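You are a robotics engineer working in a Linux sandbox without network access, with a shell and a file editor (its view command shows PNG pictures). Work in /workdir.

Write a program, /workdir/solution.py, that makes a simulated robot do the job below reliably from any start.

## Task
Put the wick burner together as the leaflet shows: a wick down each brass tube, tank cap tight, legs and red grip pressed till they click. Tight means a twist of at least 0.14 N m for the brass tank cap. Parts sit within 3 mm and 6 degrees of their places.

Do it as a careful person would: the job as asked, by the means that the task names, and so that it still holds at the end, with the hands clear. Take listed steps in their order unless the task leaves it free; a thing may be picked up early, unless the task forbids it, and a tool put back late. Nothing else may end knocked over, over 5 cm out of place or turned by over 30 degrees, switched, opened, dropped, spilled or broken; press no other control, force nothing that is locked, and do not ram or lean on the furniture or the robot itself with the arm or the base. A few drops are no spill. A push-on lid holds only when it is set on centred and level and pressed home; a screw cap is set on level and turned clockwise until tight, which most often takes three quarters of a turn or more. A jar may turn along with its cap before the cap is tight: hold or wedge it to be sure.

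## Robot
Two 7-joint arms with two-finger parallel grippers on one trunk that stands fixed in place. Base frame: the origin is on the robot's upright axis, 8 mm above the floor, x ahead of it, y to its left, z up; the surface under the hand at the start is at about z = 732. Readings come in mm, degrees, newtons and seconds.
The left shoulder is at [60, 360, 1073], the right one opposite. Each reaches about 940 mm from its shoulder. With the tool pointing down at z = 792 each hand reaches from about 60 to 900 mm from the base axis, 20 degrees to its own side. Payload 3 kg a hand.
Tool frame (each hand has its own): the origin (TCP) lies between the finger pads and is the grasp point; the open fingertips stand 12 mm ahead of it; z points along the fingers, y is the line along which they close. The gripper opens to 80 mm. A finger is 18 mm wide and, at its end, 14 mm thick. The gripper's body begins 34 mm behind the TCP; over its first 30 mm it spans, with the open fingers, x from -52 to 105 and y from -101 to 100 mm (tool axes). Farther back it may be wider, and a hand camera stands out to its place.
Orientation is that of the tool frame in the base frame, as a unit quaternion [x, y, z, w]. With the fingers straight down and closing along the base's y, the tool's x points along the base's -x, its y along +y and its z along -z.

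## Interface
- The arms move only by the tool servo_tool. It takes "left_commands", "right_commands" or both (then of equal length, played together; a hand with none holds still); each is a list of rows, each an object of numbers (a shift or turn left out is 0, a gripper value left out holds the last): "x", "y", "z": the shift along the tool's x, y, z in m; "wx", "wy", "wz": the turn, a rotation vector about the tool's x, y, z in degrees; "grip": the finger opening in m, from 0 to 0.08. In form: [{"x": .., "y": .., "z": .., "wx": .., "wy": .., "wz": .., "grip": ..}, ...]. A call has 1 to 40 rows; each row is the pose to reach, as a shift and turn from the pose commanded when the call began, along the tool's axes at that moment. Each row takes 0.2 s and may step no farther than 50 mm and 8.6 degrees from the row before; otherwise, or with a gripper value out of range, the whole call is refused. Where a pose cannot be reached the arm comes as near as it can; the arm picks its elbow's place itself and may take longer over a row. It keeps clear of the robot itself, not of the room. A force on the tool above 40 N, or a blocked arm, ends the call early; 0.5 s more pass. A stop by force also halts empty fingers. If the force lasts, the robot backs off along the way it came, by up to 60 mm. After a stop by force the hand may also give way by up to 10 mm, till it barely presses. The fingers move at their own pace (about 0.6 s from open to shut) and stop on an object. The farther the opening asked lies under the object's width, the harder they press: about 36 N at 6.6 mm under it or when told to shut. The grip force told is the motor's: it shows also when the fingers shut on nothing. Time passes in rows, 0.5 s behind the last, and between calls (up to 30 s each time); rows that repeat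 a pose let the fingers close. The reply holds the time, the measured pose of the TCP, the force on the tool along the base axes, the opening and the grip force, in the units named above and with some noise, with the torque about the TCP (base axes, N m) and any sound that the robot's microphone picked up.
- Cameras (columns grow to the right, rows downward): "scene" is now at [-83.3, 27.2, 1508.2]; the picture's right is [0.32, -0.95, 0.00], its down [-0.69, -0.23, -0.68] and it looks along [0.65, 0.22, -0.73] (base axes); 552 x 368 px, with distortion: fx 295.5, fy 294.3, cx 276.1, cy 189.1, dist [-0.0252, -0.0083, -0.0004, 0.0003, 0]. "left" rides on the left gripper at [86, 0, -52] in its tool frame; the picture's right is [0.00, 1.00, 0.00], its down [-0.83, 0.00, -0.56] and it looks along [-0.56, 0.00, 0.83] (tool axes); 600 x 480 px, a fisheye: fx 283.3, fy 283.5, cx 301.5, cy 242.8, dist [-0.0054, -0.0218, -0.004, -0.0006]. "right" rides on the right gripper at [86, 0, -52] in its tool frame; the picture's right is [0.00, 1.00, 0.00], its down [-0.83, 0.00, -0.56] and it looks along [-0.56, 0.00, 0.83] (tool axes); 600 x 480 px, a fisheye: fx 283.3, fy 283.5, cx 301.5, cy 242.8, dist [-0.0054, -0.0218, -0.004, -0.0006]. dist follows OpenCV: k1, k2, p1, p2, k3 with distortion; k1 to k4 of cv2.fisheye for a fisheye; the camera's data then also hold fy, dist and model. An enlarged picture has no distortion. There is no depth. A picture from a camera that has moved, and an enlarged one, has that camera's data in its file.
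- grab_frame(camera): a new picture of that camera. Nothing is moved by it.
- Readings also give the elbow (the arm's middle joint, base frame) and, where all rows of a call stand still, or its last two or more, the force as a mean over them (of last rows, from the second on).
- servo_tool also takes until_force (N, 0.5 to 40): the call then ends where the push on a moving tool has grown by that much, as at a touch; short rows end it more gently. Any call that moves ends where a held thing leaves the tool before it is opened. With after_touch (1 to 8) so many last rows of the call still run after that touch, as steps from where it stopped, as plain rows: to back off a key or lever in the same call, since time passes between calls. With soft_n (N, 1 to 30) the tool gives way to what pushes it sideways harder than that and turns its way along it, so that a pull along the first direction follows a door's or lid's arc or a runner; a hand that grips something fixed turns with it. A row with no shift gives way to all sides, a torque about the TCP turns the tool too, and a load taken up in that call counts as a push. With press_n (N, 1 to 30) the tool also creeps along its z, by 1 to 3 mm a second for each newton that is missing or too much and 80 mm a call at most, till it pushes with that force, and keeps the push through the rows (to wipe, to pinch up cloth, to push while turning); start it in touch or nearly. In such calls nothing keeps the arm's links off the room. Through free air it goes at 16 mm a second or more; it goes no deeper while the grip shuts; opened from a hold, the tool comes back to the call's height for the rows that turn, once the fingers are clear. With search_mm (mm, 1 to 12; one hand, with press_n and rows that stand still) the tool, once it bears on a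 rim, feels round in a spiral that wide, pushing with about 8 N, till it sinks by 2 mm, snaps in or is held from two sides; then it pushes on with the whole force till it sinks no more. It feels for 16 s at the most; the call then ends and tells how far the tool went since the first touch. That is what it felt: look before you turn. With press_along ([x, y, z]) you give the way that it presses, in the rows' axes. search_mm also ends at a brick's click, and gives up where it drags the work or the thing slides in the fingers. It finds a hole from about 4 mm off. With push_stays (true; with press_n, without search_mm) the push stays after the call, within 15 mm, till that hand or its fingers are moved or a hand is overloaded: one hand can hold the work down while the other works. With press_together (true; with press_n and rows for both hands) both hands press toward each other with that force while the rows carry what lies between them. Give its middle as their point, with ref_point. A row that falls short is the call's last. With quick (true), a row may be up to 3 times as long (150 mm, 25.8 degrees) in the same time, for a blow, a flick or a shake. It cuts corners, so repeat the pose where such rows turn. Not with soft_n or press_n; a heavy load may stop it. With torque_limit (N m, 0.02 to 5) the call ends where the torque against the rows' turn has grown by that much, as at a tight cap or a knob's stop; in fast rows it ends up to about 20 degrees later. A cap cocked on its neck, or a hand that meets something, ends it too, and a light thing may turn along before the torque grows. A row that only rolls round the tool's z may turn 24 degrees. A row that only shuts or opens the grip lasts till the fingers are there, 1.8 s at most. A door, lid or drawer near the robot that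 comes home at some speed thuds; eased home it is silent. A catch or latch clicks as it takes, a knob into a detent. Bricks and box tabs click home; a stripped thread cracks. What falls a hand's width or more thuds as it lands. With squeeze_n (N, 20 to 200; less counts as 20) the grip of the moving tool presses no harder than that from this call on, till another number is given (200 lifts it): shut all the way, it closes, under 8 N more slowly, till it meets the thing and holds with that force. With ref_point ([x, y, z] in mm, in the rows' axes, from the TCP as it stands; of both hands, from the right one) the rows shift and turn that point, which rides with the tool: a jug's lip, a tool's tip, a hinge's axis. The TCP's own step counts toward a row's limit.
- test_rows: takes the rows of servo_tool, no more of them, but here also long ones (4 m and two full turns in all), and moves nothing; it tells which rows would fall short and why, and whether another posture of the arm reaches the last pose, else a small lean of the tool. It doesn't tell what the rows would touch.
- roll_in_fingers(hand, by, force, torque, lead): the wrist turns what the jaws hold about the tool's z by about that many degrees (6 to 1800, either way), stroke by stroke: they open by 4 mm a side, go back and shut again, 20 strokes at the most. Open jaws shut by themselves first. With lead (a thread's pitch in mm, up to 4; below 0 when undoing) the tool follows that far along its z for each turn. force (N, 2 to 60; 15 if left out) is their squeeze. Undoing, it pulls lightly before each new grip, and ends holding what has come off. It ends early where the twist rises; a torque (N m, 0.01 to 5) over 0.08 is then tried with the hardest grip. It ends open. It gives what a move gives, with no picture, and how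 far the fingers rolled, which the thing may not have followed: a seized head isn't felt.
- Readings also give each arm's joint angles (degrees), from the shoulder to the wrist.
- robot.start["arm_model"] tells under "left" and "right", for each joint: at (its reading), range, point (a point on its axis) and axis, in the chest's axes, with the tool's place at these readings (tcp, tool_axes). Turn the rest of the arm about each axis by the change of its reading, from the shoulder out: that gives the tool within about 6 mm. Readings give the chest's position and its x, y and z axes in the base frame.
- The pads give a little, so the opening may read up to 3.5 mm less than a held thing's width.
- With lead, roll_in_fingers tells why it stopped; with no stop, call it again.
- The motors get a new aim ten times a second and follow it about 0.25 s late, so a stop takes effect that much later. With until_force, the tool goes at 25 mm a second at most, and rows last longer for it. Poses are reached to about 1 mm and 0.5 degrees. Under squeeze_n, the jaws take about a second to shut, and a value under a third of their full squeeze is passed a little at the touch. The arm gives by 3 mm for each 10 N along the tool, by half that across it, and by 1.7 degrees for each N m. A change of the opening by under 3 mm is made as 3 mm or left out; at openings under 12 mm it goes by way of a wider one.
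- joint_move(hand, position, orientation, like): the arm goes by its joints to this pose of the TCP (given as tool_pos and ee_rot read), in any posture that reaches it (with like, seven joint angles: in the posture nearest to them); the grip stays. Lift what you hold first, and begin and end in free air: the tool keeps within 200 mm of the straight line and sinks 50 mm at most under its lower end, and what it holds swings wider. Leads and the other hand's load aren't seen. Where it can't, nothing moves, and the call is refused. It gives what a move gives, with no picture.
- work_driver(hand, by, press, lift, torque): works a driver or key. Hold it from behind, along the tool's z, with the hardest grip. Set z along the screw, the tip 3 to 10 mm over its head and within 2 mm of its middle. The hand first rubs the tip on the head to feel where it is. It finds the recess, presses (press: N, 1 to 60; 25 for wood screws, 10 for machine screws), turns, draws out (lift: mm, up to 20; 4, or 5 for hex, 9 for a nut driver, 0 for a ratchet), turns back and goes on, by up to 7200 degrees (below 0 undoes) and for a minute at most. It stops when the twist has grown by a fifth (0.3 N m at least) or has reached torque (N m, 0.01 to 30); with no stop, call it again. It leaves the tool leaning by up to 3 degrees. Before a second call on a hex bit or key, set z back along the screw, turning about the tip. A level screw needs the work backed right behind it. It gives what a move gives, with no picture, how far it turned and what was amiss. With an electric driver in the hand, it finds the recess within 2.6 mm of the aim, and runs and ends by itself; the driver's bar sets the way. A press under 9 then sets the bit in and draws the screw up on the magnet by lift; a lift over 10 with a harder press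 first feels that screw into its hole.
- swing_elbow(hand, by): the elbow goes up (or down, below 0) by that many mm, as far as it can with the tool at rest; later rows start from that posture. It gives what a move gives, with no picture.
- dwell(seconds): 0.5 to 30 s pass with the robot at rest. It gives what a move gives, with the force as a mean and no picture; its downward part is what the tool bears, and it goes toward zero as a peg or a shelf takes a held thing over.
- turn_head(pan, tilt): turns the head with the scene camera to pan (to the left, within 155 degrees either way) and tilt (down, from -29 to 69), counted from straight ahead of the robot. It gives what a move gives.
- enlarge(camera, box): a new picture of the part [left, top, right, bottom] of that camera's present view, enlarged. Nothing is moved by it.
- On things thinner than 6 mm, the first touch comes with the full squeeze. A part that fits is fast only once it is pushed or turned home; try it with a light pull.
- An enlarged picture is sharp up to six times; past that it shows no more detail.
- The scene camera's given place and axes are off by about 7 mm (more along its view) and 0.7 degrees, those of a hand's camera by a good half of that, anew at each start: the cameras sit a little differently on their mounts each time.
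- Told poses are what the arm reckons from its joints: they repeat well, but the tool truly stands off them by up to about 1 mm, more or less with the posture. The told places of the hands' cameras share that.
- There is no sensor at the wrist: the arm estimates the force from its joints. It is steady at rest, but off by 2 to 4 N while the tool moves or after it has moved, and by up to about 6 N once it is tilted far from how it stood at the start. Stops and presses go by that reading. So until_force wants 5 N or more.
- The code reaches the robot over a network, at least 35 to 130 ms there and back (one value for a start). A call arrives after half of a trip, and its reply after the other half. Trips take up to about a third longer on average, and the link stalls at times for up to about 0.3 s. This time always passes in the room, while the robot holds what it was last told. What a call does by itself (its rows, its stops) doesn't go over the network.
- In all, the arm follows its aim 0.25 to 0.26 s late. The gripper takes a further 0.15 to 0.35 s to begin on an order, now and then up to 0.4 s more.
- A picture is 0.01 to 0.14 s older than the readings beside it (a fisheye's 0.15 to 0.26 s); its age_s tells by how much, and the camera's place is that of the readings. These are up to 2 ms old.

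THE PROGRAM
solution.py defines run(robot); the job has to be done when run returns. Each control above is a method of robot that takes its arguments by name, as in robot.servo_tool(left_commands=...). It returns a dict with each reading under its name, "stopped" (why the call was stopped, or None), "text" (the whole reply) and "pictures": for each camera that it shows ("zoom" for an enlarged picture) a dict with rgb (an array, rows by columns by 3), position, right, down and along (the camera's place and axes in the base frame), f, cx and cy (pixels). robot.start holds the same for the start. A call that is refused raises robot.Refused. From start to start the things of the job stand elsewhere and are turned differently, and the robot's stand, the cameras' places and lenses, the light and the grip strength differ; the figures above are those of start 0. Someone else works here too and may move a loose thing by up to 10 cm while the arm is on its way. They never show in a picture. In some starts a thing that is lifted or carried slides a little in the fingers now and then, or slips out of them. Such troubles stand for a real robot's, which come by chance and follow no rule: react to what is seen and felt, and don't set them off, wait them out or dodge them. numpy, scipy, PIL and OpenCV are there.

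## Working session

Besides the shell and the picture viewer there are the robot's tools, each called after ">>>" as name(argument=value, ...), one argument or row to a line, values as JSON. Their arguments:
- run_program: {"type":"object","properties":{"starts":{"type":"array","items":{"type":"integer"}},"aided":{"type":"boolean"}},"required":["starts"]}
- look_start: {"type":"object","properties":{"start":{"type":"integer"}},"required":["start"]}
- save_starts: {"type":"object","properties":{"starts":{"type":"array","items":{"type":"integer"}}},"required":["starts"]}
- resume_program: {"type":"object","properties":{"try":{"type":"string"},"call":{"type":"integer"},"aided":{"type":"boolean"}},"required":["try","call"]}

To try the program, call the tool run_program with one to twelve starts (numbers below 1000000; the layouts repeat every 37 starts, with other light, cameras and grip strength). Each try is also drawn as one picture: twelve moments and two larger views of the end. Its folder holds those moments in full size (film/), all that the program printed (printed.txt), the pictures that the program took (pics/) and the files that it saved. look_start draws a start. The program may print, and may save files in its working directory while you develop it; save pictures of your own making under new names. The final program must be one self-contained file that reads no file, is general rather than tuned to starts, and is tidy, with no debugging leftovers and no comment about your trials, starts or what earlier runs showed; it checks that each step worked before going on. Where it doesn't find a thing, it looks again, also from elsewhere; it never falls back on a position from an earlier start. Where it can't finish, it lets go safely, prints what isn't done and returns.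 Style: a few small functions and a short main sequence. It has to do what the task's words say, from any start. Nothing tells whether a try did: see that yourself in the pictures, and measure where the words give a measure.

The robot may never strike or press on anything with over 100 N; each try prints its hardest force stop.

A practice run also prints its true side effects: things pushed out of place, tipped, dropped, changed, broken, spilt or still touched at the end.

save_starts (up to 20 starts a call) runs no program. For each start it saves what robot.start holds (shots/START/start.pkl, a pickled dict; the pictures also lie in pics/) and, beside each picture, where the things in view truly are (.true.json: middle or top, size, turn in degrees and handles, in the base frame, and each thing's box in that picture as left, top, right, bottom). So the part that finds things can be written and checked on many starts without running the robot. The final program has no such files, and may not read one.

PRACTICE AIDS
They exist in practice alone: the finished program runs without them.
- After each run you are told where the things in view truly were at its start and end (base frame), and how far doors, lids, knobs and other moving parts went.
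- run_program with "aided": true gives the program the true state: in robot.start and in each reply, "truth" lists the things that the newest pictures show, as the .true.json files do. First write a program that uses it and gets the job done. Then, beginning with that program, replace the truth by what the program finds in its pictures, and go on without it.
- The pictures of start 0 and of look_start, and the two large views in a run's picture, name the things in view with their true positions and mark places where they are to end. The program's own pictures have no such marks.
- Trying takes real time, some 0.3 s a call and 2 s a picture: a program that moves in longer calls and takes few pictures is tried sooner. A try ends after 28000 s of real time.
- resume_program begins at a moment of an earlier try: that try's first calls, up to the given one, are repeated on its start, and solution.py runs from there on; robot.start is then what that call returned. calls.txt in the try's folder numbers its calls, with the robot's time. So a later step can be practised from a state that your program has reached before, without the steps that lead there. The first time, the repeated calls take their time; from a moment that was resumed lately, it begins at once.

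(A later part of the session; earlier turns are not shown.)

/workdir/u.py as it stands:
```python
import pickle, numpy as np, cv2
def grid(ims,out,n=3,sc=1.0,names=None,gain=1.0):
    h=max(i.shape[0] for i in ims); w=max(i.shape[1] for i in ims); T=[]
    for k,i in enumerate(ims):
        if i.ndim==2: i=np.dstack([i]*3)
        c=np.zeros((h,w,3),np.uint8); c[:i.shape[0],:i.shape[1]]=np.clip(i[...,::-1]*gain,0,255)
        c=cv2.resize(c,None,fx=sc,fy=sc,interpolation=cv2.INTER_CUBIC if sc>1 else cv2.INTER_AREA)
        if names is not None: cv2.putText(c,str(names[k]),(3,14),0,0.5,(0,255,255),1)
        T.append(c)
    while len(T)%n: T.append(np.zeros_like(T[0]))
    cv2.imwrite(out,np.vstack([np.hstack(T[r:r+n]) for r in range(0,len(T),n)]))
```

View /workdir/v/a.png

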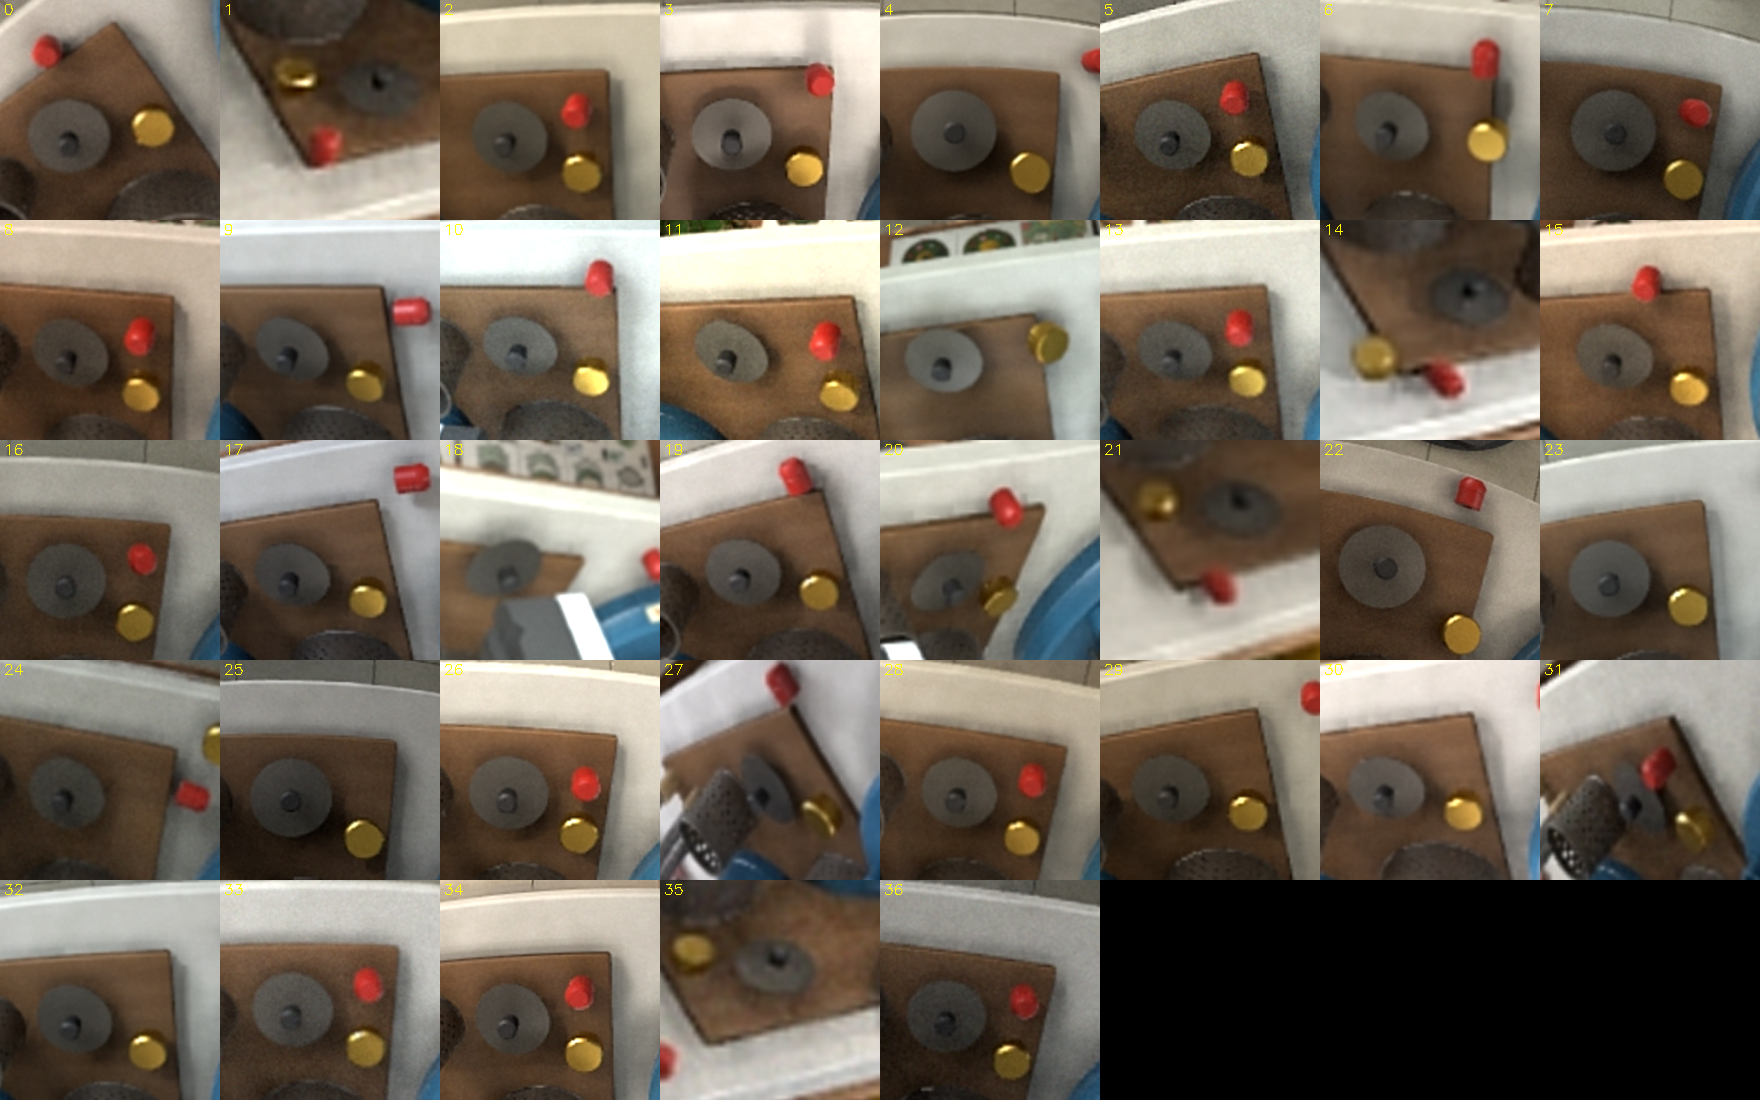

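>>> run_program(
  starts=[4,6,9,10,12,17,18,21,22,24,25,27],
  aided=true,
)

```text
start 4: the program ran to its end; ended at 36 s after 25 calls; force stops 0; side effects: none; picture: runs/012_start4/film.png
truly, at the start (base frame, mm): wick burner tank middle [704.0, 22.0, 777.0], turned -93.0 degrees; cotton wick middle [572.0, 447.0, 768.0], turned 0.0 degrees; cotton wick middle [602.0, 447.0, 768.0], turned 0.0 degrees; cotton wick middle [632.0, 447.0, 768.0], turned 0.0 degrees; cotton wick middle [662.0, 447.0, 768.0], turned 0.0 degrees; cotton wick middle [692.0, 447.0, 768.0], turned 0.0 degrees; cotton wick middle [722.0, 447.0, 768.0], turned 0.0 degrees; cotton wick middle [752.0, 447.0, 768.0], turned 0.0 degrees; cotton wick middle [782.0, 448.0, 768.0], turned 0.0 degrees; small pierced sleeve middle [610.0, -285.0, 775.0], turned -180.0 degrees; large pierced sleeve middle [730.0, -195.0, 775.0], turned -180.0 degrees; burner jacket middle [728.0, -345.0, 787.0], turned -180.0 degrees; flame spreader middle [605.0, -210.0, 756.0], turned -180.0 degrees; pan ring middle [733.0, 295.0, 755.0], turned 177.0 degrees; burner leg middle [575.0, -400.0, 820.0], turned -180.0 degrees; burner leg middle [625.0, -400.0, 820.0], turned -180.0 degrees
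truly, at the end (base frame, mm): wick burner tank middle [704.0, 22.0, 777.0], turned -93.0 degrees; cotton wick middle [572.0, 447.0, 768.0], turned 0.0 degrees; cotton wick middle [602.0, 447.0, 768.0], turned 0.0 degrees; cotton wick middle [632.0, 447.0, 768.0], turned 0.0 degrees; cotton wick middle [662.0, 447.0, 768.0], turned 0.0 degrees; cotton wick middle [692.0, 447.0, 768.0], turned 0.0 degrees; cotton wick middle [722.0, 447.0, 768.0], turned 0.0 degrees; cotton wick middle [752.0, 447.0, 768.0], turned 0.0 degrees; cotton wick middle [782.0, 448.0, 768.0], turned 0.0 degrees; small pierced sleeve middle [610.0, -285.0, 775.0], turned -180.0 degrees; large pierced sleeve middle [730.0, -195.0, 775.0], turned -180.0 degrees; burner jacket middle [728.0, -345.0, 787.0], turned -180.0 degrees; flame spreader middle [605.0, -210.0, 756.0], turned -180.0 degrees; pan ring middle [733.0, 295.0, 755.0], turned 177.0 degrees; burner leg middle [575.0, -400.0, 820.0], turned -180.0 degrees; burner leg middle [625.0, -400.0, 820.0], turned -180.0 degrees

start 6: the program ran to its end; ended at 36 s after 25 calls; force stops 0; side effects: none; picture: runs/012_start6/film.png
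truly, at the start (base frame, mm): wick burner tank middle [657.0, -345.0, 782.0], turned -98.0 degrees; cotton wick middle [601.0, 84.0, 773.0], turned -8.0 degrees; cotton wick middle [630.0, 79.0, 773.0], turned -8.0 degrees; cotton wick middle [660.0, 75.0, 773.0], turned -8.0 degrees; cotton wick middle [690.0, 71.0, 773.0], turned -8.0 degrees; cotton wick middle [719.0, 67.0, 773.0], turned -8.0 degrees; cotton wick middle [749.0, 62.0, 773.0], turned -8.0 degrees; cotton wick middle [779.0, 58.0, 773.0], turned -8.0 degrees; cotton wick middle [809.0, 54.0, 773.0], turned -8.0 degrees; small pierced sleeve middle [519.0, -653.0, 780.0], turned 149.0 degrees; large pierced sleeve middle [665.0, -573.0, 780.0], turned 172.0 degrees; burner jacket middle [643.0, -721.0, 792.0], turned 172.0 degrees; flame spreader middle [539.0, -571.0, 761.0], turned 172.0 degrees; pan ring middle [619.0, -89.0, 760.0], turned 86.0 degrees; burner leg middle [484.0, -755.0, 825.0], turned 172.0 degrees; burner leg middle [533.0, -762.0, 825.0], turned 172.0 degrees
truly, at the end (base frame, mm): wick burner tank middle [657.0, -345.0, 782.0], turned -98.0 degrees; cotton wick middle [601.0, 84.0, 773.0], turned -8.0 degrees; cotton wick middle [630.0, 79.0, 773.0], turned -8.0 degrees; cotton wick middle [660.0, 75.0, 773.0], turned -8.0 degrees; cotton wick middle [690.0, 71.0, 773.0], turned -8.0 degrees; cotton wick middle [719.0, 67.0, 773.0], turned -8.0 degrees; cotton wick middle [749.0, 62.0, 773.0], turned -8.0 degrees; cotton wick middle [779.0, 58.0, 773.0], turned -8.0 degrees; cotton wick middle [809.0, 54.0, 773.0], turned -8.0 degrees; small pierced sleeve middle [519.0, -653.0, 780.0], turned 149.0 degrees; large pierced sleeve middle [665.0, -573.0, 780.0],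 turned 172.0 degrees; burner jacket middle [643.0, -721.0, 792.0], turned 172.0 degrees; flame spreader middle [539.0, -571.0, 761.0], turned 172.0 degrees; pan ring middle [619.0, -89.0, 760.0], turned 86.0 degrees; burner leg middle [484.0, -755.0, 825.0], turned 172.0 degrees; burner leg middle [533.0, -762.0, 825.0], turned 172.0 degrees

start 9: the program ran to its end; ended at 36 s after 25 calls; force stops 0; side effects: none; picture: runs/012_start9/film.png
truly, at the start (base frame, mm): wick burner tank middle [705.0, -309.0, 783.0], turned -88.0 degrees; cotton wick middle [582.0, 115.0, 774.0], turned -3.0 degrees; cotton wick middle [612.0, 114.0, 774.0], turned -3.0 degrees; cotton wick middle [642.0, 112.0, 774.0], turned -3.0 degrees; cotton wick middle [672.0, 111.0, 774.0], turned -3.0 degrees; cotton wick middle [702.0, 109.0, 774.0], turned -3.0 degrees; cotton wick middle [732.0, 108.0, 774.0], turned -3.0 degrees; cotton wick middle [762.0, 106.0, 774.0], turned -3.0 degrees; cotton wick middle [792.0, 105.0, 774.0], turned -3.0 degrees; small pierced sleeve middle [626.0, -625.0, 781.0], turned 180.0 degrees; large pierced sleeve middle [746.0, -535.0, 781.0], turned 180.0 degrees; burner jacket middle [744.0, -685.0, 793.0], turned 180.0 degrees; flame spreader middle [621.0, -550.0, 762.0], turned 180.0 degrees; pan ring middle [679.0, -56.0, 761.0], turned 177.0 degrees; burner leg middle [591.0, -740.0, 826.0], turned 180.0 degrees; burner leg middle [641.0, -740.0, 826.0], turned 180.0 degrees
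truly, at the end (base frame, mm): wick burner tank middle [705.0, -309.0, 783.0], turned -88.0 degrees; cotton wick middle [582.0, 115.0, 774.0], turned -3.0 degrees; cotton wick middle [612.0, 114.0, 774.0], turned -3.0 degrees; cotton wick middle [642.0, 112.0, 774.0], turned -3.0 degrees; cotton wick middle [672.0, 111.0, 774.0], turned -3.0 degrees; cotton wick middle [702.0, 109.0, 774.0], turned -3.0 degrees; cotton wick middle [732.0, 108.0, 774.0], turned -3.0 degrees; cotton wick middle [762.0, 106.0, 774.0], turned -3.0 degrees; cotton wick middle [792.0, 105.0, 774.0], turned -3.0 degrees; small pierced sleeve middle [626.0, -625.0, 781.0], turned 180.0 degrees; large pierced sleeve middle [746.0, -535.0, 781.0], turned 180.0 degrees; burner jacket middle [744.0, -685.0, 793.0], turned 180.0 degrees; flame spreader middle [621.0, -550.0, 762.0], turned 180.0 degrees; pan ring middle [679.0, -56.0, 761.0], turned 177.0 degrees; burner leg middle [591.0, -740.0, 826.0], turned 180.0 degrees; burner leg middle [641.0, -740.0, 826.0], turned 180.0 degrees

start 10: the program ran to its end; ended at 39 s after 25 calls; force stops 0; side effects: none; picture: runs/012_start10/film.png
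truly, at the start (base frame, mm): wick burner tank middle [729.0, -301.0, 785.0], turned -92.0 degrees; cotton wick middle [573.0, 119.0, 776.0], turned -1.0 degrees; cotton wick middle [603.0, 119.0, 776.0], turned -1.0 degrees; cotton wick middle [633.0, 119.0, 776.0], turned -1.0 degrees; cotton wick middle [663.0, 118.0, 776.0], turned -1.0 degrees; cotton wick middle [693.0, 118.0, 776.0], turned -1.0 degrees; cotton wick middle [723.0, 118.0, 776.0], turned -1.0 degrees; cotton wick middle [753.0, 117.0, 776.0], turned -1.0 degrees; cotton wick middle [783.0, 117.0, 776.0], turned -1.0 degrees; small pierced sleeve middle [600.0, -613.0, 783.0], turned 179.0 degrees; large pierced sleeve middle [721.0, -524.0, 783.0], turned 179.0 degrees; burner jacket middle [717.0, -674.0, 795.0], turned 179.0 degrees; flame spreader middle [596.0, -538.0, 765.0], turned 179.0 degrees; pan ring middle [676.0, -48.0, 763.0], turned 179.0 degrees; burner leg middle [564.0, -728.0, 829.0], turned 179.0 degrees; burner leg middle [614.0, -728.0, 829.0], turned 179.0 degrees
truly, at the end (base frame, mm): wick burner tank middle [729.0, -301.0, 785.0], turned -92.0 degrees; cotton wick middle [573.0, 119.0, 776.0], turned -1.0 degrees; cotton wick middle [603.0, 119.0, 776.0], turned -1.0 degrees; cotton wick middle [633.0, 119.0, 776.0], turned -1.0 degrees; cotton wick middle [663.0, 118.0, 776.0], turned -1.0 degrees; cotton wick middle [693.0, 118.0, 776.0], turned -1.0 degrees; cotton wick middle [723.0, 118.0, 776.0], turned -1.0 degrees; cotton wick middle [753.0, 117.0, 776.0], turned -1.0 degrees; cotton wick middle [783.0, 117.0, 776.0], turned -1.0 degrees; small pierced sleeve middle [600.0, -613.0, 783.0], turned 179.0 degrees; large pierced sleeve middle [721.0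, -524.0, 783.0], turned 179.0 degrees; burner jacket middle [717.0, -674.0, 795.0], turned 179.0 degrees; flame spreader middle [596.0, -538.0, 765.0], turned 179.0 degrees; pan ring middle [676.0, -48.0, 763.0], turned 179.0 degrees; burner leg middle [564.0, -728.0, 829.0], turned 179.0 degrees; burner leg middle [614.0, -728.0, 829.0], turned 179.0 degrees

start 12: the program ran to its end; ended at 36 s after 25 calls; force stops 0; side effects: none; picture: runs/012_start12/film.png
truly, at the start (base frame, mm): wick burner tank middle [722.0, -124.0, 790.0], turned -83.0 degrees; cotton wick middle [515.0, 277.0, 781.0], turned 4.0 degrees; cotton wick middle [545.0, 279.0, 781.0], turned 4.0 degrees; cotton wick middle [575.0, 281.0, 781.0], turned 4.0 degrees; cotton wick middle [605.0, 283.0, 781.0], turned 4.0 degrees; cotton wick middle [635.0, 286.0, 781.0], turned 4.0 degrees; cotton wick middle [665.0, 288.0, 781.0], turned 4.0 degrees; cotton wick middle [695.0, 290.0, 781.0], turned 4.0 degrees; cotton wick middle [725.0, 292.0, 781.0], turned 4.0 degrees; small pierced sleeve middle [590.0, -478.0, 785.0], turned -176.0 degrees; large pierced sleeve middle [762.0, -351.0, 788.0], turned -172.0 degrees; burner jacket middle [782.0, -500.0, 800.0], turned -172.0 degrees; flame spreader middle [615.0, -386.0, 769.0], turned 29.0 degrees; pan ring middle [675.0, 121.0, 768.0], turned -85.0 degrees; burner leg middle [639.0, -577.0, 833.0], turned -172.0 degrees; burner leg middle [688.0, -569.0, 833.0], turned -172.0 degrees
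truly, at the end (base frame, mm): wick burner tank middle [722.0, -124.0, 790.0], turned -83.0 degrees; cotton wick middle [515.0, 277.0, 781.0], turned 4.0 degrees; cotton wick middle [545.0, 279.0, 781.0], turned 4.0 degrees; cotton wick middle [575.0, 281.0, 781.0], turned 4.0 degrees; cotton wick middle [605.0, 283.0, 781.0], turned 4.0 degrees; cotton wick middle [635.0, 286.0, 781.0], turned 4.0 degrees; cotton wick middle [665.0, 288.0, 781.0], turned 4.0 degrees; cotton wick middle [695.0, 290.0, 781.0], turned 4.0 degrees; cotton wick middle [725.0, 292.0, 781.0], turned 4.0 degrees; small pierced sleeve middle [590.0, -478.0, 785.0], turned -176.0 degrees; large pierced sleeve middle [762.0, -351.0, 788.0], turned -172.0 degrees; burner jacket middle [782.0, -500.0, 800.0], turned -172.0 degrees; flame spreader middle [615.0, -386.0, 769.0], turned 29.0 degrees; pan ring middle [675.0, 121.0, 768.0], turned -85.0 degrees; burner leg middle [639.0, -577.0, 833.0], turned -172.0 degrees; burner leg middle [688.0, -569.0, 833.0], turned -172.0 degrees

start 17: the program ran to its end; ended at 36 s after 25 calls; force stops 0; side effects: none; picture: runs/012_start17/film.png
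truly, at the start (base frame, mm): wick burner tank middle [732.0, -151.0, 786.0], turned -82.0 degrees; cotton wick middle [539.0, 250.0, 777.0], turned 9.0 degrees; cotton wick middle [569.0, 254.0, 777.0], turned 9.0 degrees; cotton wick middle [599.0, 259.0, 777.0], turned 9.0 degrees; cotton wick middle [628.0, 263.0, 777.0], turned 9.0 degrees; cotton wick middle [658.0, 268.0, 777.0], turned 9.0 degrees; cotton wick middle [688.0, 272.0, 777.0], turned 9.0 degrees; cotton wick middle [717.0, 277.0, 777.0], turned 9.0 degrees; cotton wick middle [747.0, 281.0, 777.0], turned 9.0 degrees; small pierced sleeve middle [682.0, -469.0, 784.0], turned -171.0 degrees; large pierced sleeve middle [788.0, -362.0, 784.0], turned -171.0 degrees; burner jacket middle [808.0, -511.0, 796.0], turned -171.0 degrees; flame spreader middle [666.0, -395.0, 766.0], turned -171.0 degrees; pan ring middle [640.0, 112.0, 764.0], turned 116.0 degrees; burner leg middle [665.0, -588.0, 830.0], turned -171.0 degrees; burner leg middle [714.0, -580.0, 830.0], turned -171.0 degrees
truly, at the end (base frame, mm): wick burner tank middle [732.0, -151.0, 786.0], turned -82.0 degrees; cotton wick middle [539.0, 250.0, 777.0], turned 9.0 degrees; cotton wick middle [569.0, 254.0, 777.0], turned 9.0 degrees; cotton wick middle [599.0, 259.0, 777.0], turned 9.0 degrees; cotton wick middle [628.0, 263.0, 777.0], turned 9.0 degrees; cotton wick middle [658.0, 268.0, 777.0], turned 9.0 degrees; cotton wick middle [688.0, 272.0, 777.0], turned 9.0 degrees; cotton wick middle [717.0, 277.0, 777.0], turned 9.0 degrees; cotton wick middle [747.0, 281.0, 777.0], turned 9.0 degrees; small pierced sleeve middle [682.0, -469.0, 784.0], turned -171.0 degrees; large pierced sleeve middle [788.0, -362.0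, 784.0], turned -171.0 degrees; burner jacket middle [808.0, -511.0, 796.0], turned -171.0 degrees; flame spreader middle [666.0, -395.0, 766.0], turned -171.0 degrees; pan ring middle [640.0, 112.0, 764.0], turned 116.0 degrees; burner leg middle [665.0, -588.0, 830.0], turned -171.0 degrees; burner leg middle [714.0, -580.0, 830.0], turned -171.0 degrees

start 18: the program ran to its end; ended at 38 s after 25 calls; force stops 0; side effects: none; picture: runs/012_start18/film.png
truly, at the start (base frame, mm): wick burner tank middle [646.0, -377.0, 792.0], turned -102.0 degrees; cotton wick middle [592.0, 62.0, 783.0], turned -6.0 degrees; cotton wick middle [622.0, 59.0, 783.0], turned -6.0 degrees; cotton wick middle [652.0, 56.0, 783.0], turned -6.0 degrees; cotton wick middle [682.0, 53.0, 783.0], turned -6.0 degrees; cotton wick middle [712.0, 50.0, 783.0], turned -6.0 degrees; cotton wick middle [742.0, 47.0, 783.0], turned -6.0 degrees; cotton wick middle [772.0, 44.0, 783.0], turned -6.0 degrees; cotton wick middle [801.0, 41.0, 783.0], turned -6.0 degrees; small pierced sleeve middle [504.0, -648.0, 790.0], turned 169.0 degrees; large pierced sleeve middle [639.0, -582.0, 790.0], turned 169.0 degrees; burner jacket middle [608.0, -729.0, 802.0], turned 169.0 degrees; flame spreader middle [472.0, -564.0, 771.0], turned -7.0 degrees; pan ring middle [712.0, -108.0, 770.0], turned 64.0 degrees; burner leg middle [447.0, -754.0, 835.0], turned 169.0 degrees; burner leg middle [496.0, -763.0, 835.0], turned 169.0 degrees
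truly, at the end (base frame, mm): wick burner tank middle [646.0, -377.0, 792.0], turned -102.0 degrees; cotton wick middle [592.0, 62.0, 783.0], turned -6.0 degrees; cotton wick middle [622.0, 59.0, 783.0], turned -6.0 degrees; cotton wick middle [652.0, 56.0, 783.0], turned -6.0 degrees; cotton wick middle [682.0, 53.0, 783.0], turned -6.0 degrees; cotton wick middle [712.0, 50.0, 783.0], turned -6.0 degrees; cotton wick middle [742.0, 47.0, 783.0], turned -6.0 degrees; cotton wick middle [772.0, 44.0, 783.0], turned -6.0 degrees; cotton wick middle [801.0, 41.0, 783.0], turned -6.0 degrees; small pierced sleeve middle [504.0, -648.0, 790.0], turned 169.0 degrees; large pierced sleeve middle [639.0, -582.0, 790.0], turned 169.0 degrees; burner jacket middle [608.0, -729.0, 802.0], turned 169.0 degrees; flame spreader middle [472.0, -564.0, 771.0], turned -7.0 degrees; pan ring middle [712.0, -108.0, 770.0], turned 64.0 degrees; burner leg middle [447.0, -754.0, 835.0], turned 169.0 degrees; burner leg middle [496.0, -763.0, 835.0], turned 169.0 degrees

start 21: the program ran to its end; ended at 38 s after 25 calls; force stops 0; side effects: none; picture: runs/012_start21/film.png
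truly, at the start (base frame, mm): wick burner tank middle [731.0, -300.0, 781.0], turned -89.0 degrees; cotton wick middle [562.0, 104.0, 772.0], turned 1.0 degrees; cotton wick middle [592.0, 104.0, 772.0], turned 1.0 degrees; cotton wick middle [622.0, 105.0, 772.0], turned 1.0 degrees; cotton wick middle [652.0, 105.0, 772.0], turned 1.0 degrees; cotton wick middle [682.0, 106.0, 772.0], turned 1.0 degrees; cotton wick middle [712.0, 106.0, 772.0], turned 1.0 degrees; cotton wick middle [742.0, 106.0, 772.0], turned 1.0 degrees; cotton wick middle [772.0, 107.0, 772.0], turned 1.0 degrees; small pierced sleeve middle [542.0, -640.0, 776.0], turned 172.0 degrees; large pierced sleeve middle [727.0, -536.0, 779.0], turned -179.0 degrees; burner jacket middle [727.0, -686.0, 791.0], turned -179.0 degrees; flame spreader middle [602.0, -553.0, 760.0], turned -179.0 degrees; pan ring middle [618.0, -51.0, 759.0], turned -82.0 degrees; burner leg middle [575.0, -743.0, 824.0], turned -179.0 degrees; burner leg middle [625.0, -743.0, 824.0], turned -179.0 degrees
truly, at the end (base frame, mm): wick burner tank middle [731.0, -300.0, 781.0], turned -89.0 degrees; cotton wick middle [562.0, 104.0, 772.0], turned 1.0 degrees; cotton wick middle [592.0, 104.0, 772.0], turned 1.0 degrees; cotton wick middle [622.0, 105.0, 772.0], turned 1.0 degrees; cotton wick middle [652.0, 105.0, 772.0], turned 1.0 degrees; cotton wick middle [682.0, 106.0, 772.0], turned 1.0 degrees; cotton wick middle [712.0, 106.0, 772.0], turned 1.0 degrees; cotton wick middle [742.0, 106.0, 772.0], turned 1.0 degrees; cotton wick middle [772.0, 107.0, 772.0], turned 1.0 degrees; small pierced sleeve middle [542.0, -640.0, 776.0], turned 172.0 degrees; large pierced sleeve middle [727.0, -536.0, 779.0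], turned -179.0 degrees; burner jacket middle [727.0, -686.0, 791.0], turned -179.0 degrees; flame spreader middle [602.0, -553.0, 760.0], turned -179.0 degrees; pan ring middle [618.0, -51.0, 759.0], turned -82.0 degrees; burner leg middle [575.0, -743.0, 824.0], turned -179.0 degrees; burner leg middle [625.0, -743.0, 824.0], turned -179.0 degrees

start 22: the program ran to its end; ended at 35 s after 25 calls; force stops 0; side effects: none; picture: runs/012_start22/film.png
truly, at the start (base frame, mm): wick burner tank middle [685.0, -59.0, 774.0], turned -96.0 degrees; cotton wick middle [640.0, 372.0, 765.0], turned -10.0 degrees; cotton wick middle [670.0, 367.0, 765.0], turned -10.0 degrees; cotton wick middle [699.0, 361.0, 765.0], turned -10.0 degrees; cotton wick middle [729.0, 356.0, 765.0], turned -10.0 degrees; cotton wick middle [758.0, 350.0, 765.0], turned -10.0 degrees; cotton wick middle [788.0, 345.0, 765.0], turned -10.0 degrees; cotton wick middle [817.0, 339.0, 765.0], turned -10.0 degrees; cotton wick middle [847.0, 334.0, 765.0], turned -10.0 degrees; small pierced sleeve middle [543.0, -354.0, 772.0], turned 170.0 degrees; large pierced sleeve middle [677.0, -288.0, 772.0], turned 170.0 degrees; burner jacket middle [648.0, -435.0, 784.0], turned 170.0 degrees; flame spreader middle [551.0, -280.0, 754.0], turned 170.0 degrees; pan ring middle [741.0, 205.0, 752.0], turned 66.0 degrees; burner leg middle [488.0, -461.0, 818.0], turned 170.0 degrees; burner leg middle [537.0, -470.0, 818.0], turned 170.0 degrees
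truly, at the end (base frame, mm): wick burner tank middle [685.0, -59.0, 774.0], turned -96.0 degrees; cotton wick middle [640.0, 372.0, 765.0], turned -10.0 degrees; cotton wick middle [670.0, 367.0, 765.0], turned -10.0 degrees; cotton wick middle [699.0, 361.0, 765.0], turned -10.0 degrees; cotton wick middle [729.0, 356.0, 765.0], turned -10.0 degrees; cotton wick middle [758.0, 350.0, 765.0], turned -10.0 degrees; cotton wick middle [788.0, 345.0, 765.0], turned -10.0 degrees; cotton wick middle [817.0, 339.0, 765.0], turned -10.0 degrees; cotton wick middle [847.0, 334.0, 765.0], turned -10.0 degrees; small pierced sleeve middle [543.0, -354.0, 772.0], turned 170.0 degrees; large pierced sleeve middle [677.0, -288.0, 772.0], turned 170.0 degrees; burner jacket middle [648.0, -435.0, 784.0], turned 170.0 degrees; flame spreader middle [551.0, -280.0, 754.0], turned 170.0 degrees; pan ring middle [741.0, 205.0, 752.0], turned 66.0 degrees; burner leg middle [488.0, -461.0, 818.0], turned 170.0 degrees; burner leg middle [537.0, -470.0, 818.0], turned 170.0 degrees

start 24: the program ran to its end; ended at 37 s after 25 calls; force stops 0; side effects: none; picture: runs/012_start24/film.png
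truly, at the start (base frame, mm): wick burner tank middle [627.0, -316.0, 784.0], turned -103.0 degrees; cotton wick middle [607.0, 122.0, 775.0], turned -13.0 degrees; cotton wick middle [636.0, 116.0, 775.0], turned -13.0 degrees; cotton wick middle [665.0, 109.0, 775.0], turned -13.0 degrees; cotton wick middle [694.0, 102.0, 775.0], turned -13.0 degrees; cotton wick middle [723.0, 95.0, 775.0], turned -13.0 degrees; cotton wick middle [753.0, 88.0, 775.0], turned -13.0 degrees; cotton wick middle [782.0, 81.0, 775.0], turned -13.0 degrees; cotton wick middle [811.0, 74.0, 775.0], turned -13.0 degrees; small pierced sleeve middle [473.0, -598.0, 782.0], turned 167.0 degrees; large pierced sleeve middle [610.0, -538.0, 782.0], turned 167.0 degrees; burner jacket middle [574.0, -684.0, 794.0], turned 167.0 degrees; flame spreader middle [485.0, -524.0, 763.0], turned 167.0 degrees; pan ring middle [735.0, -80.0, 762.0], turned -21.0 degrees; burner leg middle [413.0, -702.0, 827.0], turned 167.0 degrees; burner leg middle [461.0, -713.0, 827.0], turned 167.0 degrees
truly, at the end (base frame, mm): wick burner tank middle [627.0, -316.0, 784.0], turned -103.0 degrees; cotton wick middle [607.0, 122.0, 775.0], turned -13.0 degrees; cotton wick middle [636.0, 116.0, 775.0], turned -13.0 degrees; cotton wick middle [665.0, 109.0, 775.0], turned -13.0 degrees; cotton wick middle [694.0, 102.0, 775.0], turned -13.0 degrees; cotton wick middle [723.0, 95.0, 775.0], turned -13.0 degrees; cotton wick middle [753.0, 88.0, 775.0], turned -13.0 degrees; cotton wick middle [782.0, 81.0, 775.0], turned -13.0 degrees; cotton wick middle [811.0, 74.0, 775.0], turned -13.0 degrees; small pierced sleeve middle [473.0, -598.0, 782.0], turned 167.0 degrees; large pierced sleeve middle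 [610.0, -538.0, 782.0], turned 167.0 degrees; burner jacket middle [574.0, -684.0, 794.0], turned 167.0 degrees; flame spreader middle [485.0, -524.0, 763.0], turned 167.0 degrees; pan ring middle [735.0, -80.0, 762.0], turned -21.0 degrees; burner leg middle [413.0, -702.0, 827.0], turned 167.0 degrees; burner leg middle [461.0, -713.0, 827.0], turned 167.0 degrees

start 25: the program ran to its end; ended at 34 s after 25 calls; force stops 0; side effects: none; picture: runs/012_start25/film.png
truly, at the start (base frame, mm): wick burner tank middle [711.0, 9.0, 780.0], turned -94.0 degrees; cotton wick middle [574.0, 434.0, 771.0], turned -2.0 degrees; cotton wick middle [604.0, 434.0, 771.0], turned -2.0 degrees; cotton wick middle [634.0, 433.0, 771.0], turned -2.0 degrees; cotton wick middle [664.0, 432.0, 771.0], turned -2.0 degrees; cotton wick middle [694.0, 431.0, 771.0], turned -2.0 degrees; cotton wick middle [724.0, 430.0, 771.0], turned -2.0 degrees; cotton wick middle [754.0, 429.0, 771.0], turned -2.0 degrees; cotton wick middle [784.0, 428.0, 771.0], turned -2.0 degrees; small pierced sleeve middle [586.0, -298.0, 778.0], turned 178.0 degrees; large pierced sleeve middle [709.0, -212.0, 778.0], turned 178.0 degrees; burner jacket middle [702.0, -362.0, 790.0], turned 178.0 degrees; flame spreader middle [583.0, -223.0, 760.0], turned 178.0 degrees; pan ring middle [674.0, 265.0, 758.0], turned 178.0 degrees; burner leg middle [548.0, -412.0, 824.0], turned 178.0 degrees; burner leg middle [597.0, -414.0, 824.0], turned 178.0 degrees
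truly, at the end (base frame, mm): wick burner tank middle [711.0, 9.0, 780.0], turned -94.0 degrees; cotton wick middle [574.0, 434.0, 771.0], turned -2.0 degrees; cotton wick middle [604.0, 434.0, 771.0], turned -2.0 degrees; cotton wick middle [634.0, 433.0, 771.0], turned -2.0 degrees; cotton wick middle [664.0, 432.0, 771.0], turned -2.0 degrees; cotton wick middle [694.0, 431.0, 771.0], turned -2.0 degrees; cotton wick middle [724.0, 430.0, 771.0], turned -2.0 degrees; cotton wick middle [754.0, 429.0, 771.0], turned -2.0 degrees; cotton wick middle [784.0, 428.0, 771.0], turned -2.0 degrees; small pierced sleeve middle [586.0, -298.0, 778.0], turned 178.0 degrees; large pierced sleeve middle [709.0, -212.0, 778.0], turned 178.0 degrees; burner jacket middle [702.0, -362.0, 790.0], turned 178.0 degrees; flame spreader middle [583.0, -223.0, 760.0], turned 178.0 degrees; pan ring middle [674.0, 265.0, 758.0], turned 178.0 degrees; burner leg middle [548.0, -412.0, 824.0], turned 178.0 degrees; burner leg middle [597.0, -414.0, 824.0], turned 178.0 degrees

start 27: the program ran to its end; ended at 37 s after 25 calls; force stops 0; side effects: none; picture: runs/012_start27/film.png
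truly, at the start (base frame, mm): wick burner tank middle [775.0, -163.0, 787.0], turned -79.0 degrees; cotton wick middle [567.0, 238.0, 778.0], turned 9.0 degrees; cotton wick middle [596.0, 243.0, 778.0], turned 9.0 degrees; cotton wick middle [626.0, 248.0, 778.0], turned 9.0 degrees; cotton wick middle [655.0, 253.0, 778.0], turned 9.0 degrees; cotton wick middle [685.0, 257.0, 778.0], turned 9.0 degrees; cotton wick middle [715.0, 262.0, 778.0], turned 9.0 degrees; cotton wick middle [744.0, 267.0, 778.0], turned 9.0 degrees; cotton wick middle [774.0, 272.0, 778.0], turned 9.0 degrees; small pierced sleeve middle [730.0, -478.0, 785.0], turned -169.0 degrees; large pierced sleeve middle [831.0, -366.0, 785.0], turned -169.0 degrees; burner jacket middle [857.0, -514.0, 797.0], turned -169.0 degrees; flame spreader middle [711.0, -405.0, 766.0], turned -169.0 degrees; pan ring middle [645.0, 65.0, 765.0], turned -85.0 degrees; burner leg middle [718.0, -597.0, 830.0], turned -169.0 degrees; burner leg middle [767.0, -588.0, 830.0], turned -169.0 degrees
truly, at the end (base frame, mm): wick burner tank middle [775.0, -163.0, 787.0], turned -79.0 degrees; cotton wick middle [567.0, 238.0, 778.0], turned 9.0 degrees; cotton wick middle [596.0, 243.0, 778.0], turned 9.0 degrees; cotton wick middle [626.0, 248.0, 778.0], turned 9.0 degrees; cotton wick middle [655.0, 253.0, 778.0], turned 9.0 degrees; cotton wick middle [685.0, 257.0, 778.0], turned 9.0 degrees; cotton wick middle [715.0, 262.0, 778.0], turned 9.0 degrees; cotton wick middle [744.0, 267.0, 778.0], turned 9.0 degrees; cotton wick middle [774.0, 272.0, 778.0], turned 9.0 degrees; small pierced sleeve middle [730.0, -478.0, 785.0], turned -169.0 degrees; large pierced sleeve middle [831.0, -366.0,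 785.0], turned -169.0 degrees; burner jacket middle [857.0, -514.0, 797.0], turned -169.0 degrees; flame spreader middle [711.0, -405.0, 766.0], turned -169.0 degrees; pan ring middle [645.0, 65.0, 765.0], turned -85.0 degrees; burner leg middle [718.0, -597.0, 830.0], turned -169.0 degrees; burner leg middle [767.0, -588.0, 830.0], turned -169.0 degrees
```

```bash
cd /workdir; python3 - <<'E'
from u import *
ims=[];N=[]
for s in (4, 6, 9, 10, 12, 17, 18, 21, 22, 24, 25, 27):
    D=pickle.load(open(f'runs/012_start{s}/D.pkl','rb'))
    for i in (11,12):
        im=D[i]['rgb']; f=im.astype(float); m=cv2.blur(((f[...,0]>2.3*f[...,1])&(f[...,0]>70)).astype(np.float32),(15,15)); m[480:]=0; v,u=np.unravel_index(m.argmax(),m.shape)
        ims.append(cv2.getRectSubPix(im,(110,110),(float(u),float(v+10)))); N.append(f"{s}")
grid(ims,'v/a.png',8,2,N)
E
```

```text
(no output)
```

View /workdir/v/a.png

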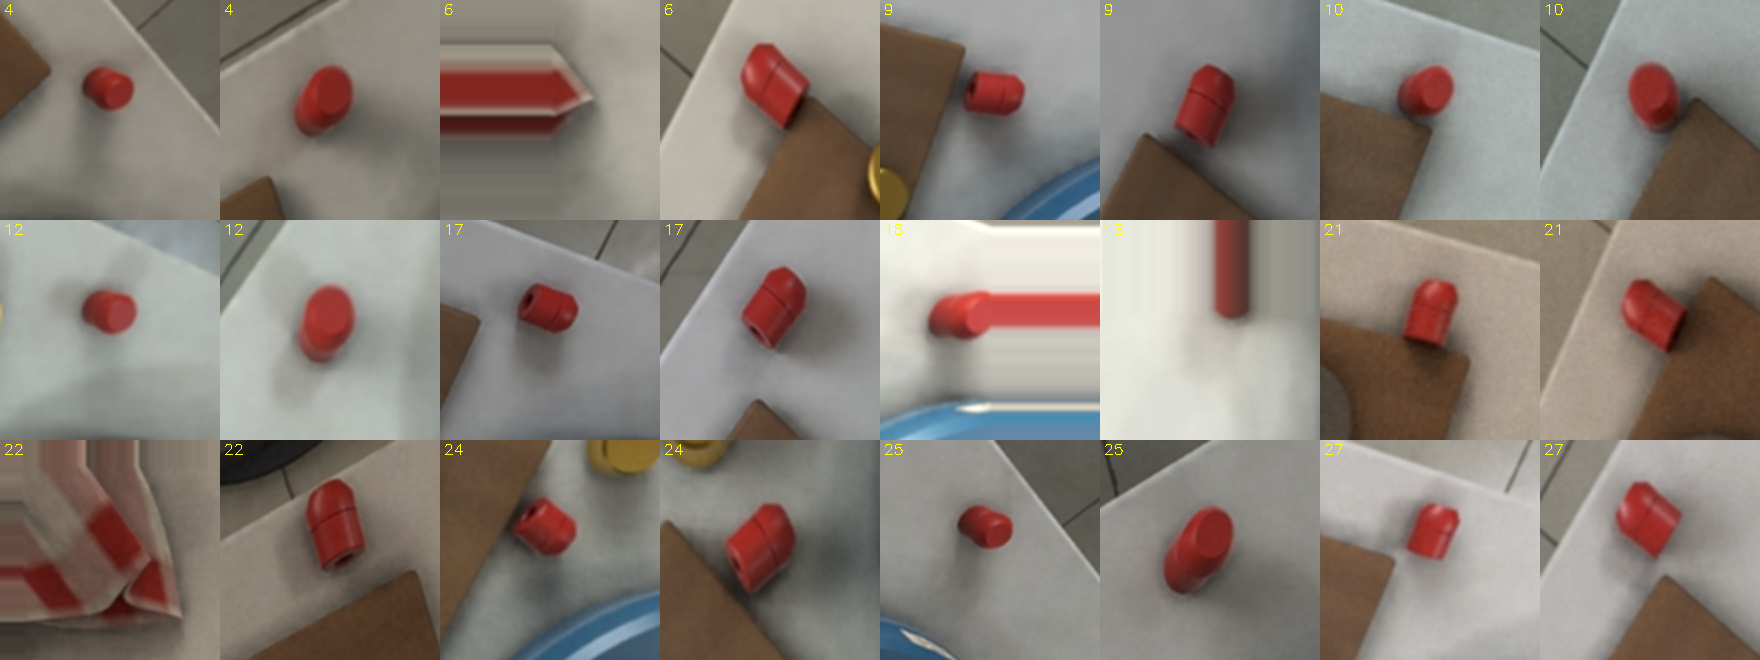

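```bash
cd /workdir
ls src runs | tr '\n' ' '; python3 - <<'E'
from u import *
D=pickle.load(open('runs/005_start7/D.pkl','rb')); E=pickle.load(open('runs/008_start7/D.pkl','rb'))
grid([D[i]['rgb'] for i in (31,29,42,43,46,50)]+[E[i]['rgb'] for i in (1,10)],'v/a.png',4,.8,gain=1.6)
E
```

```text
runs: 003_start0 004_start7 005_start7 006_start7 007_start7 008_start7 009_start7 010_start7 011_start0 011_start14 011_start19 011_start2 011_start20 011_start29 012_start10 012_start12 012_start17 012_start18 012_start21 012_start22 012_start24 012_start25 012_start27 012_start4 012_start6 012_start9  src: a_base.py collect.py 
```

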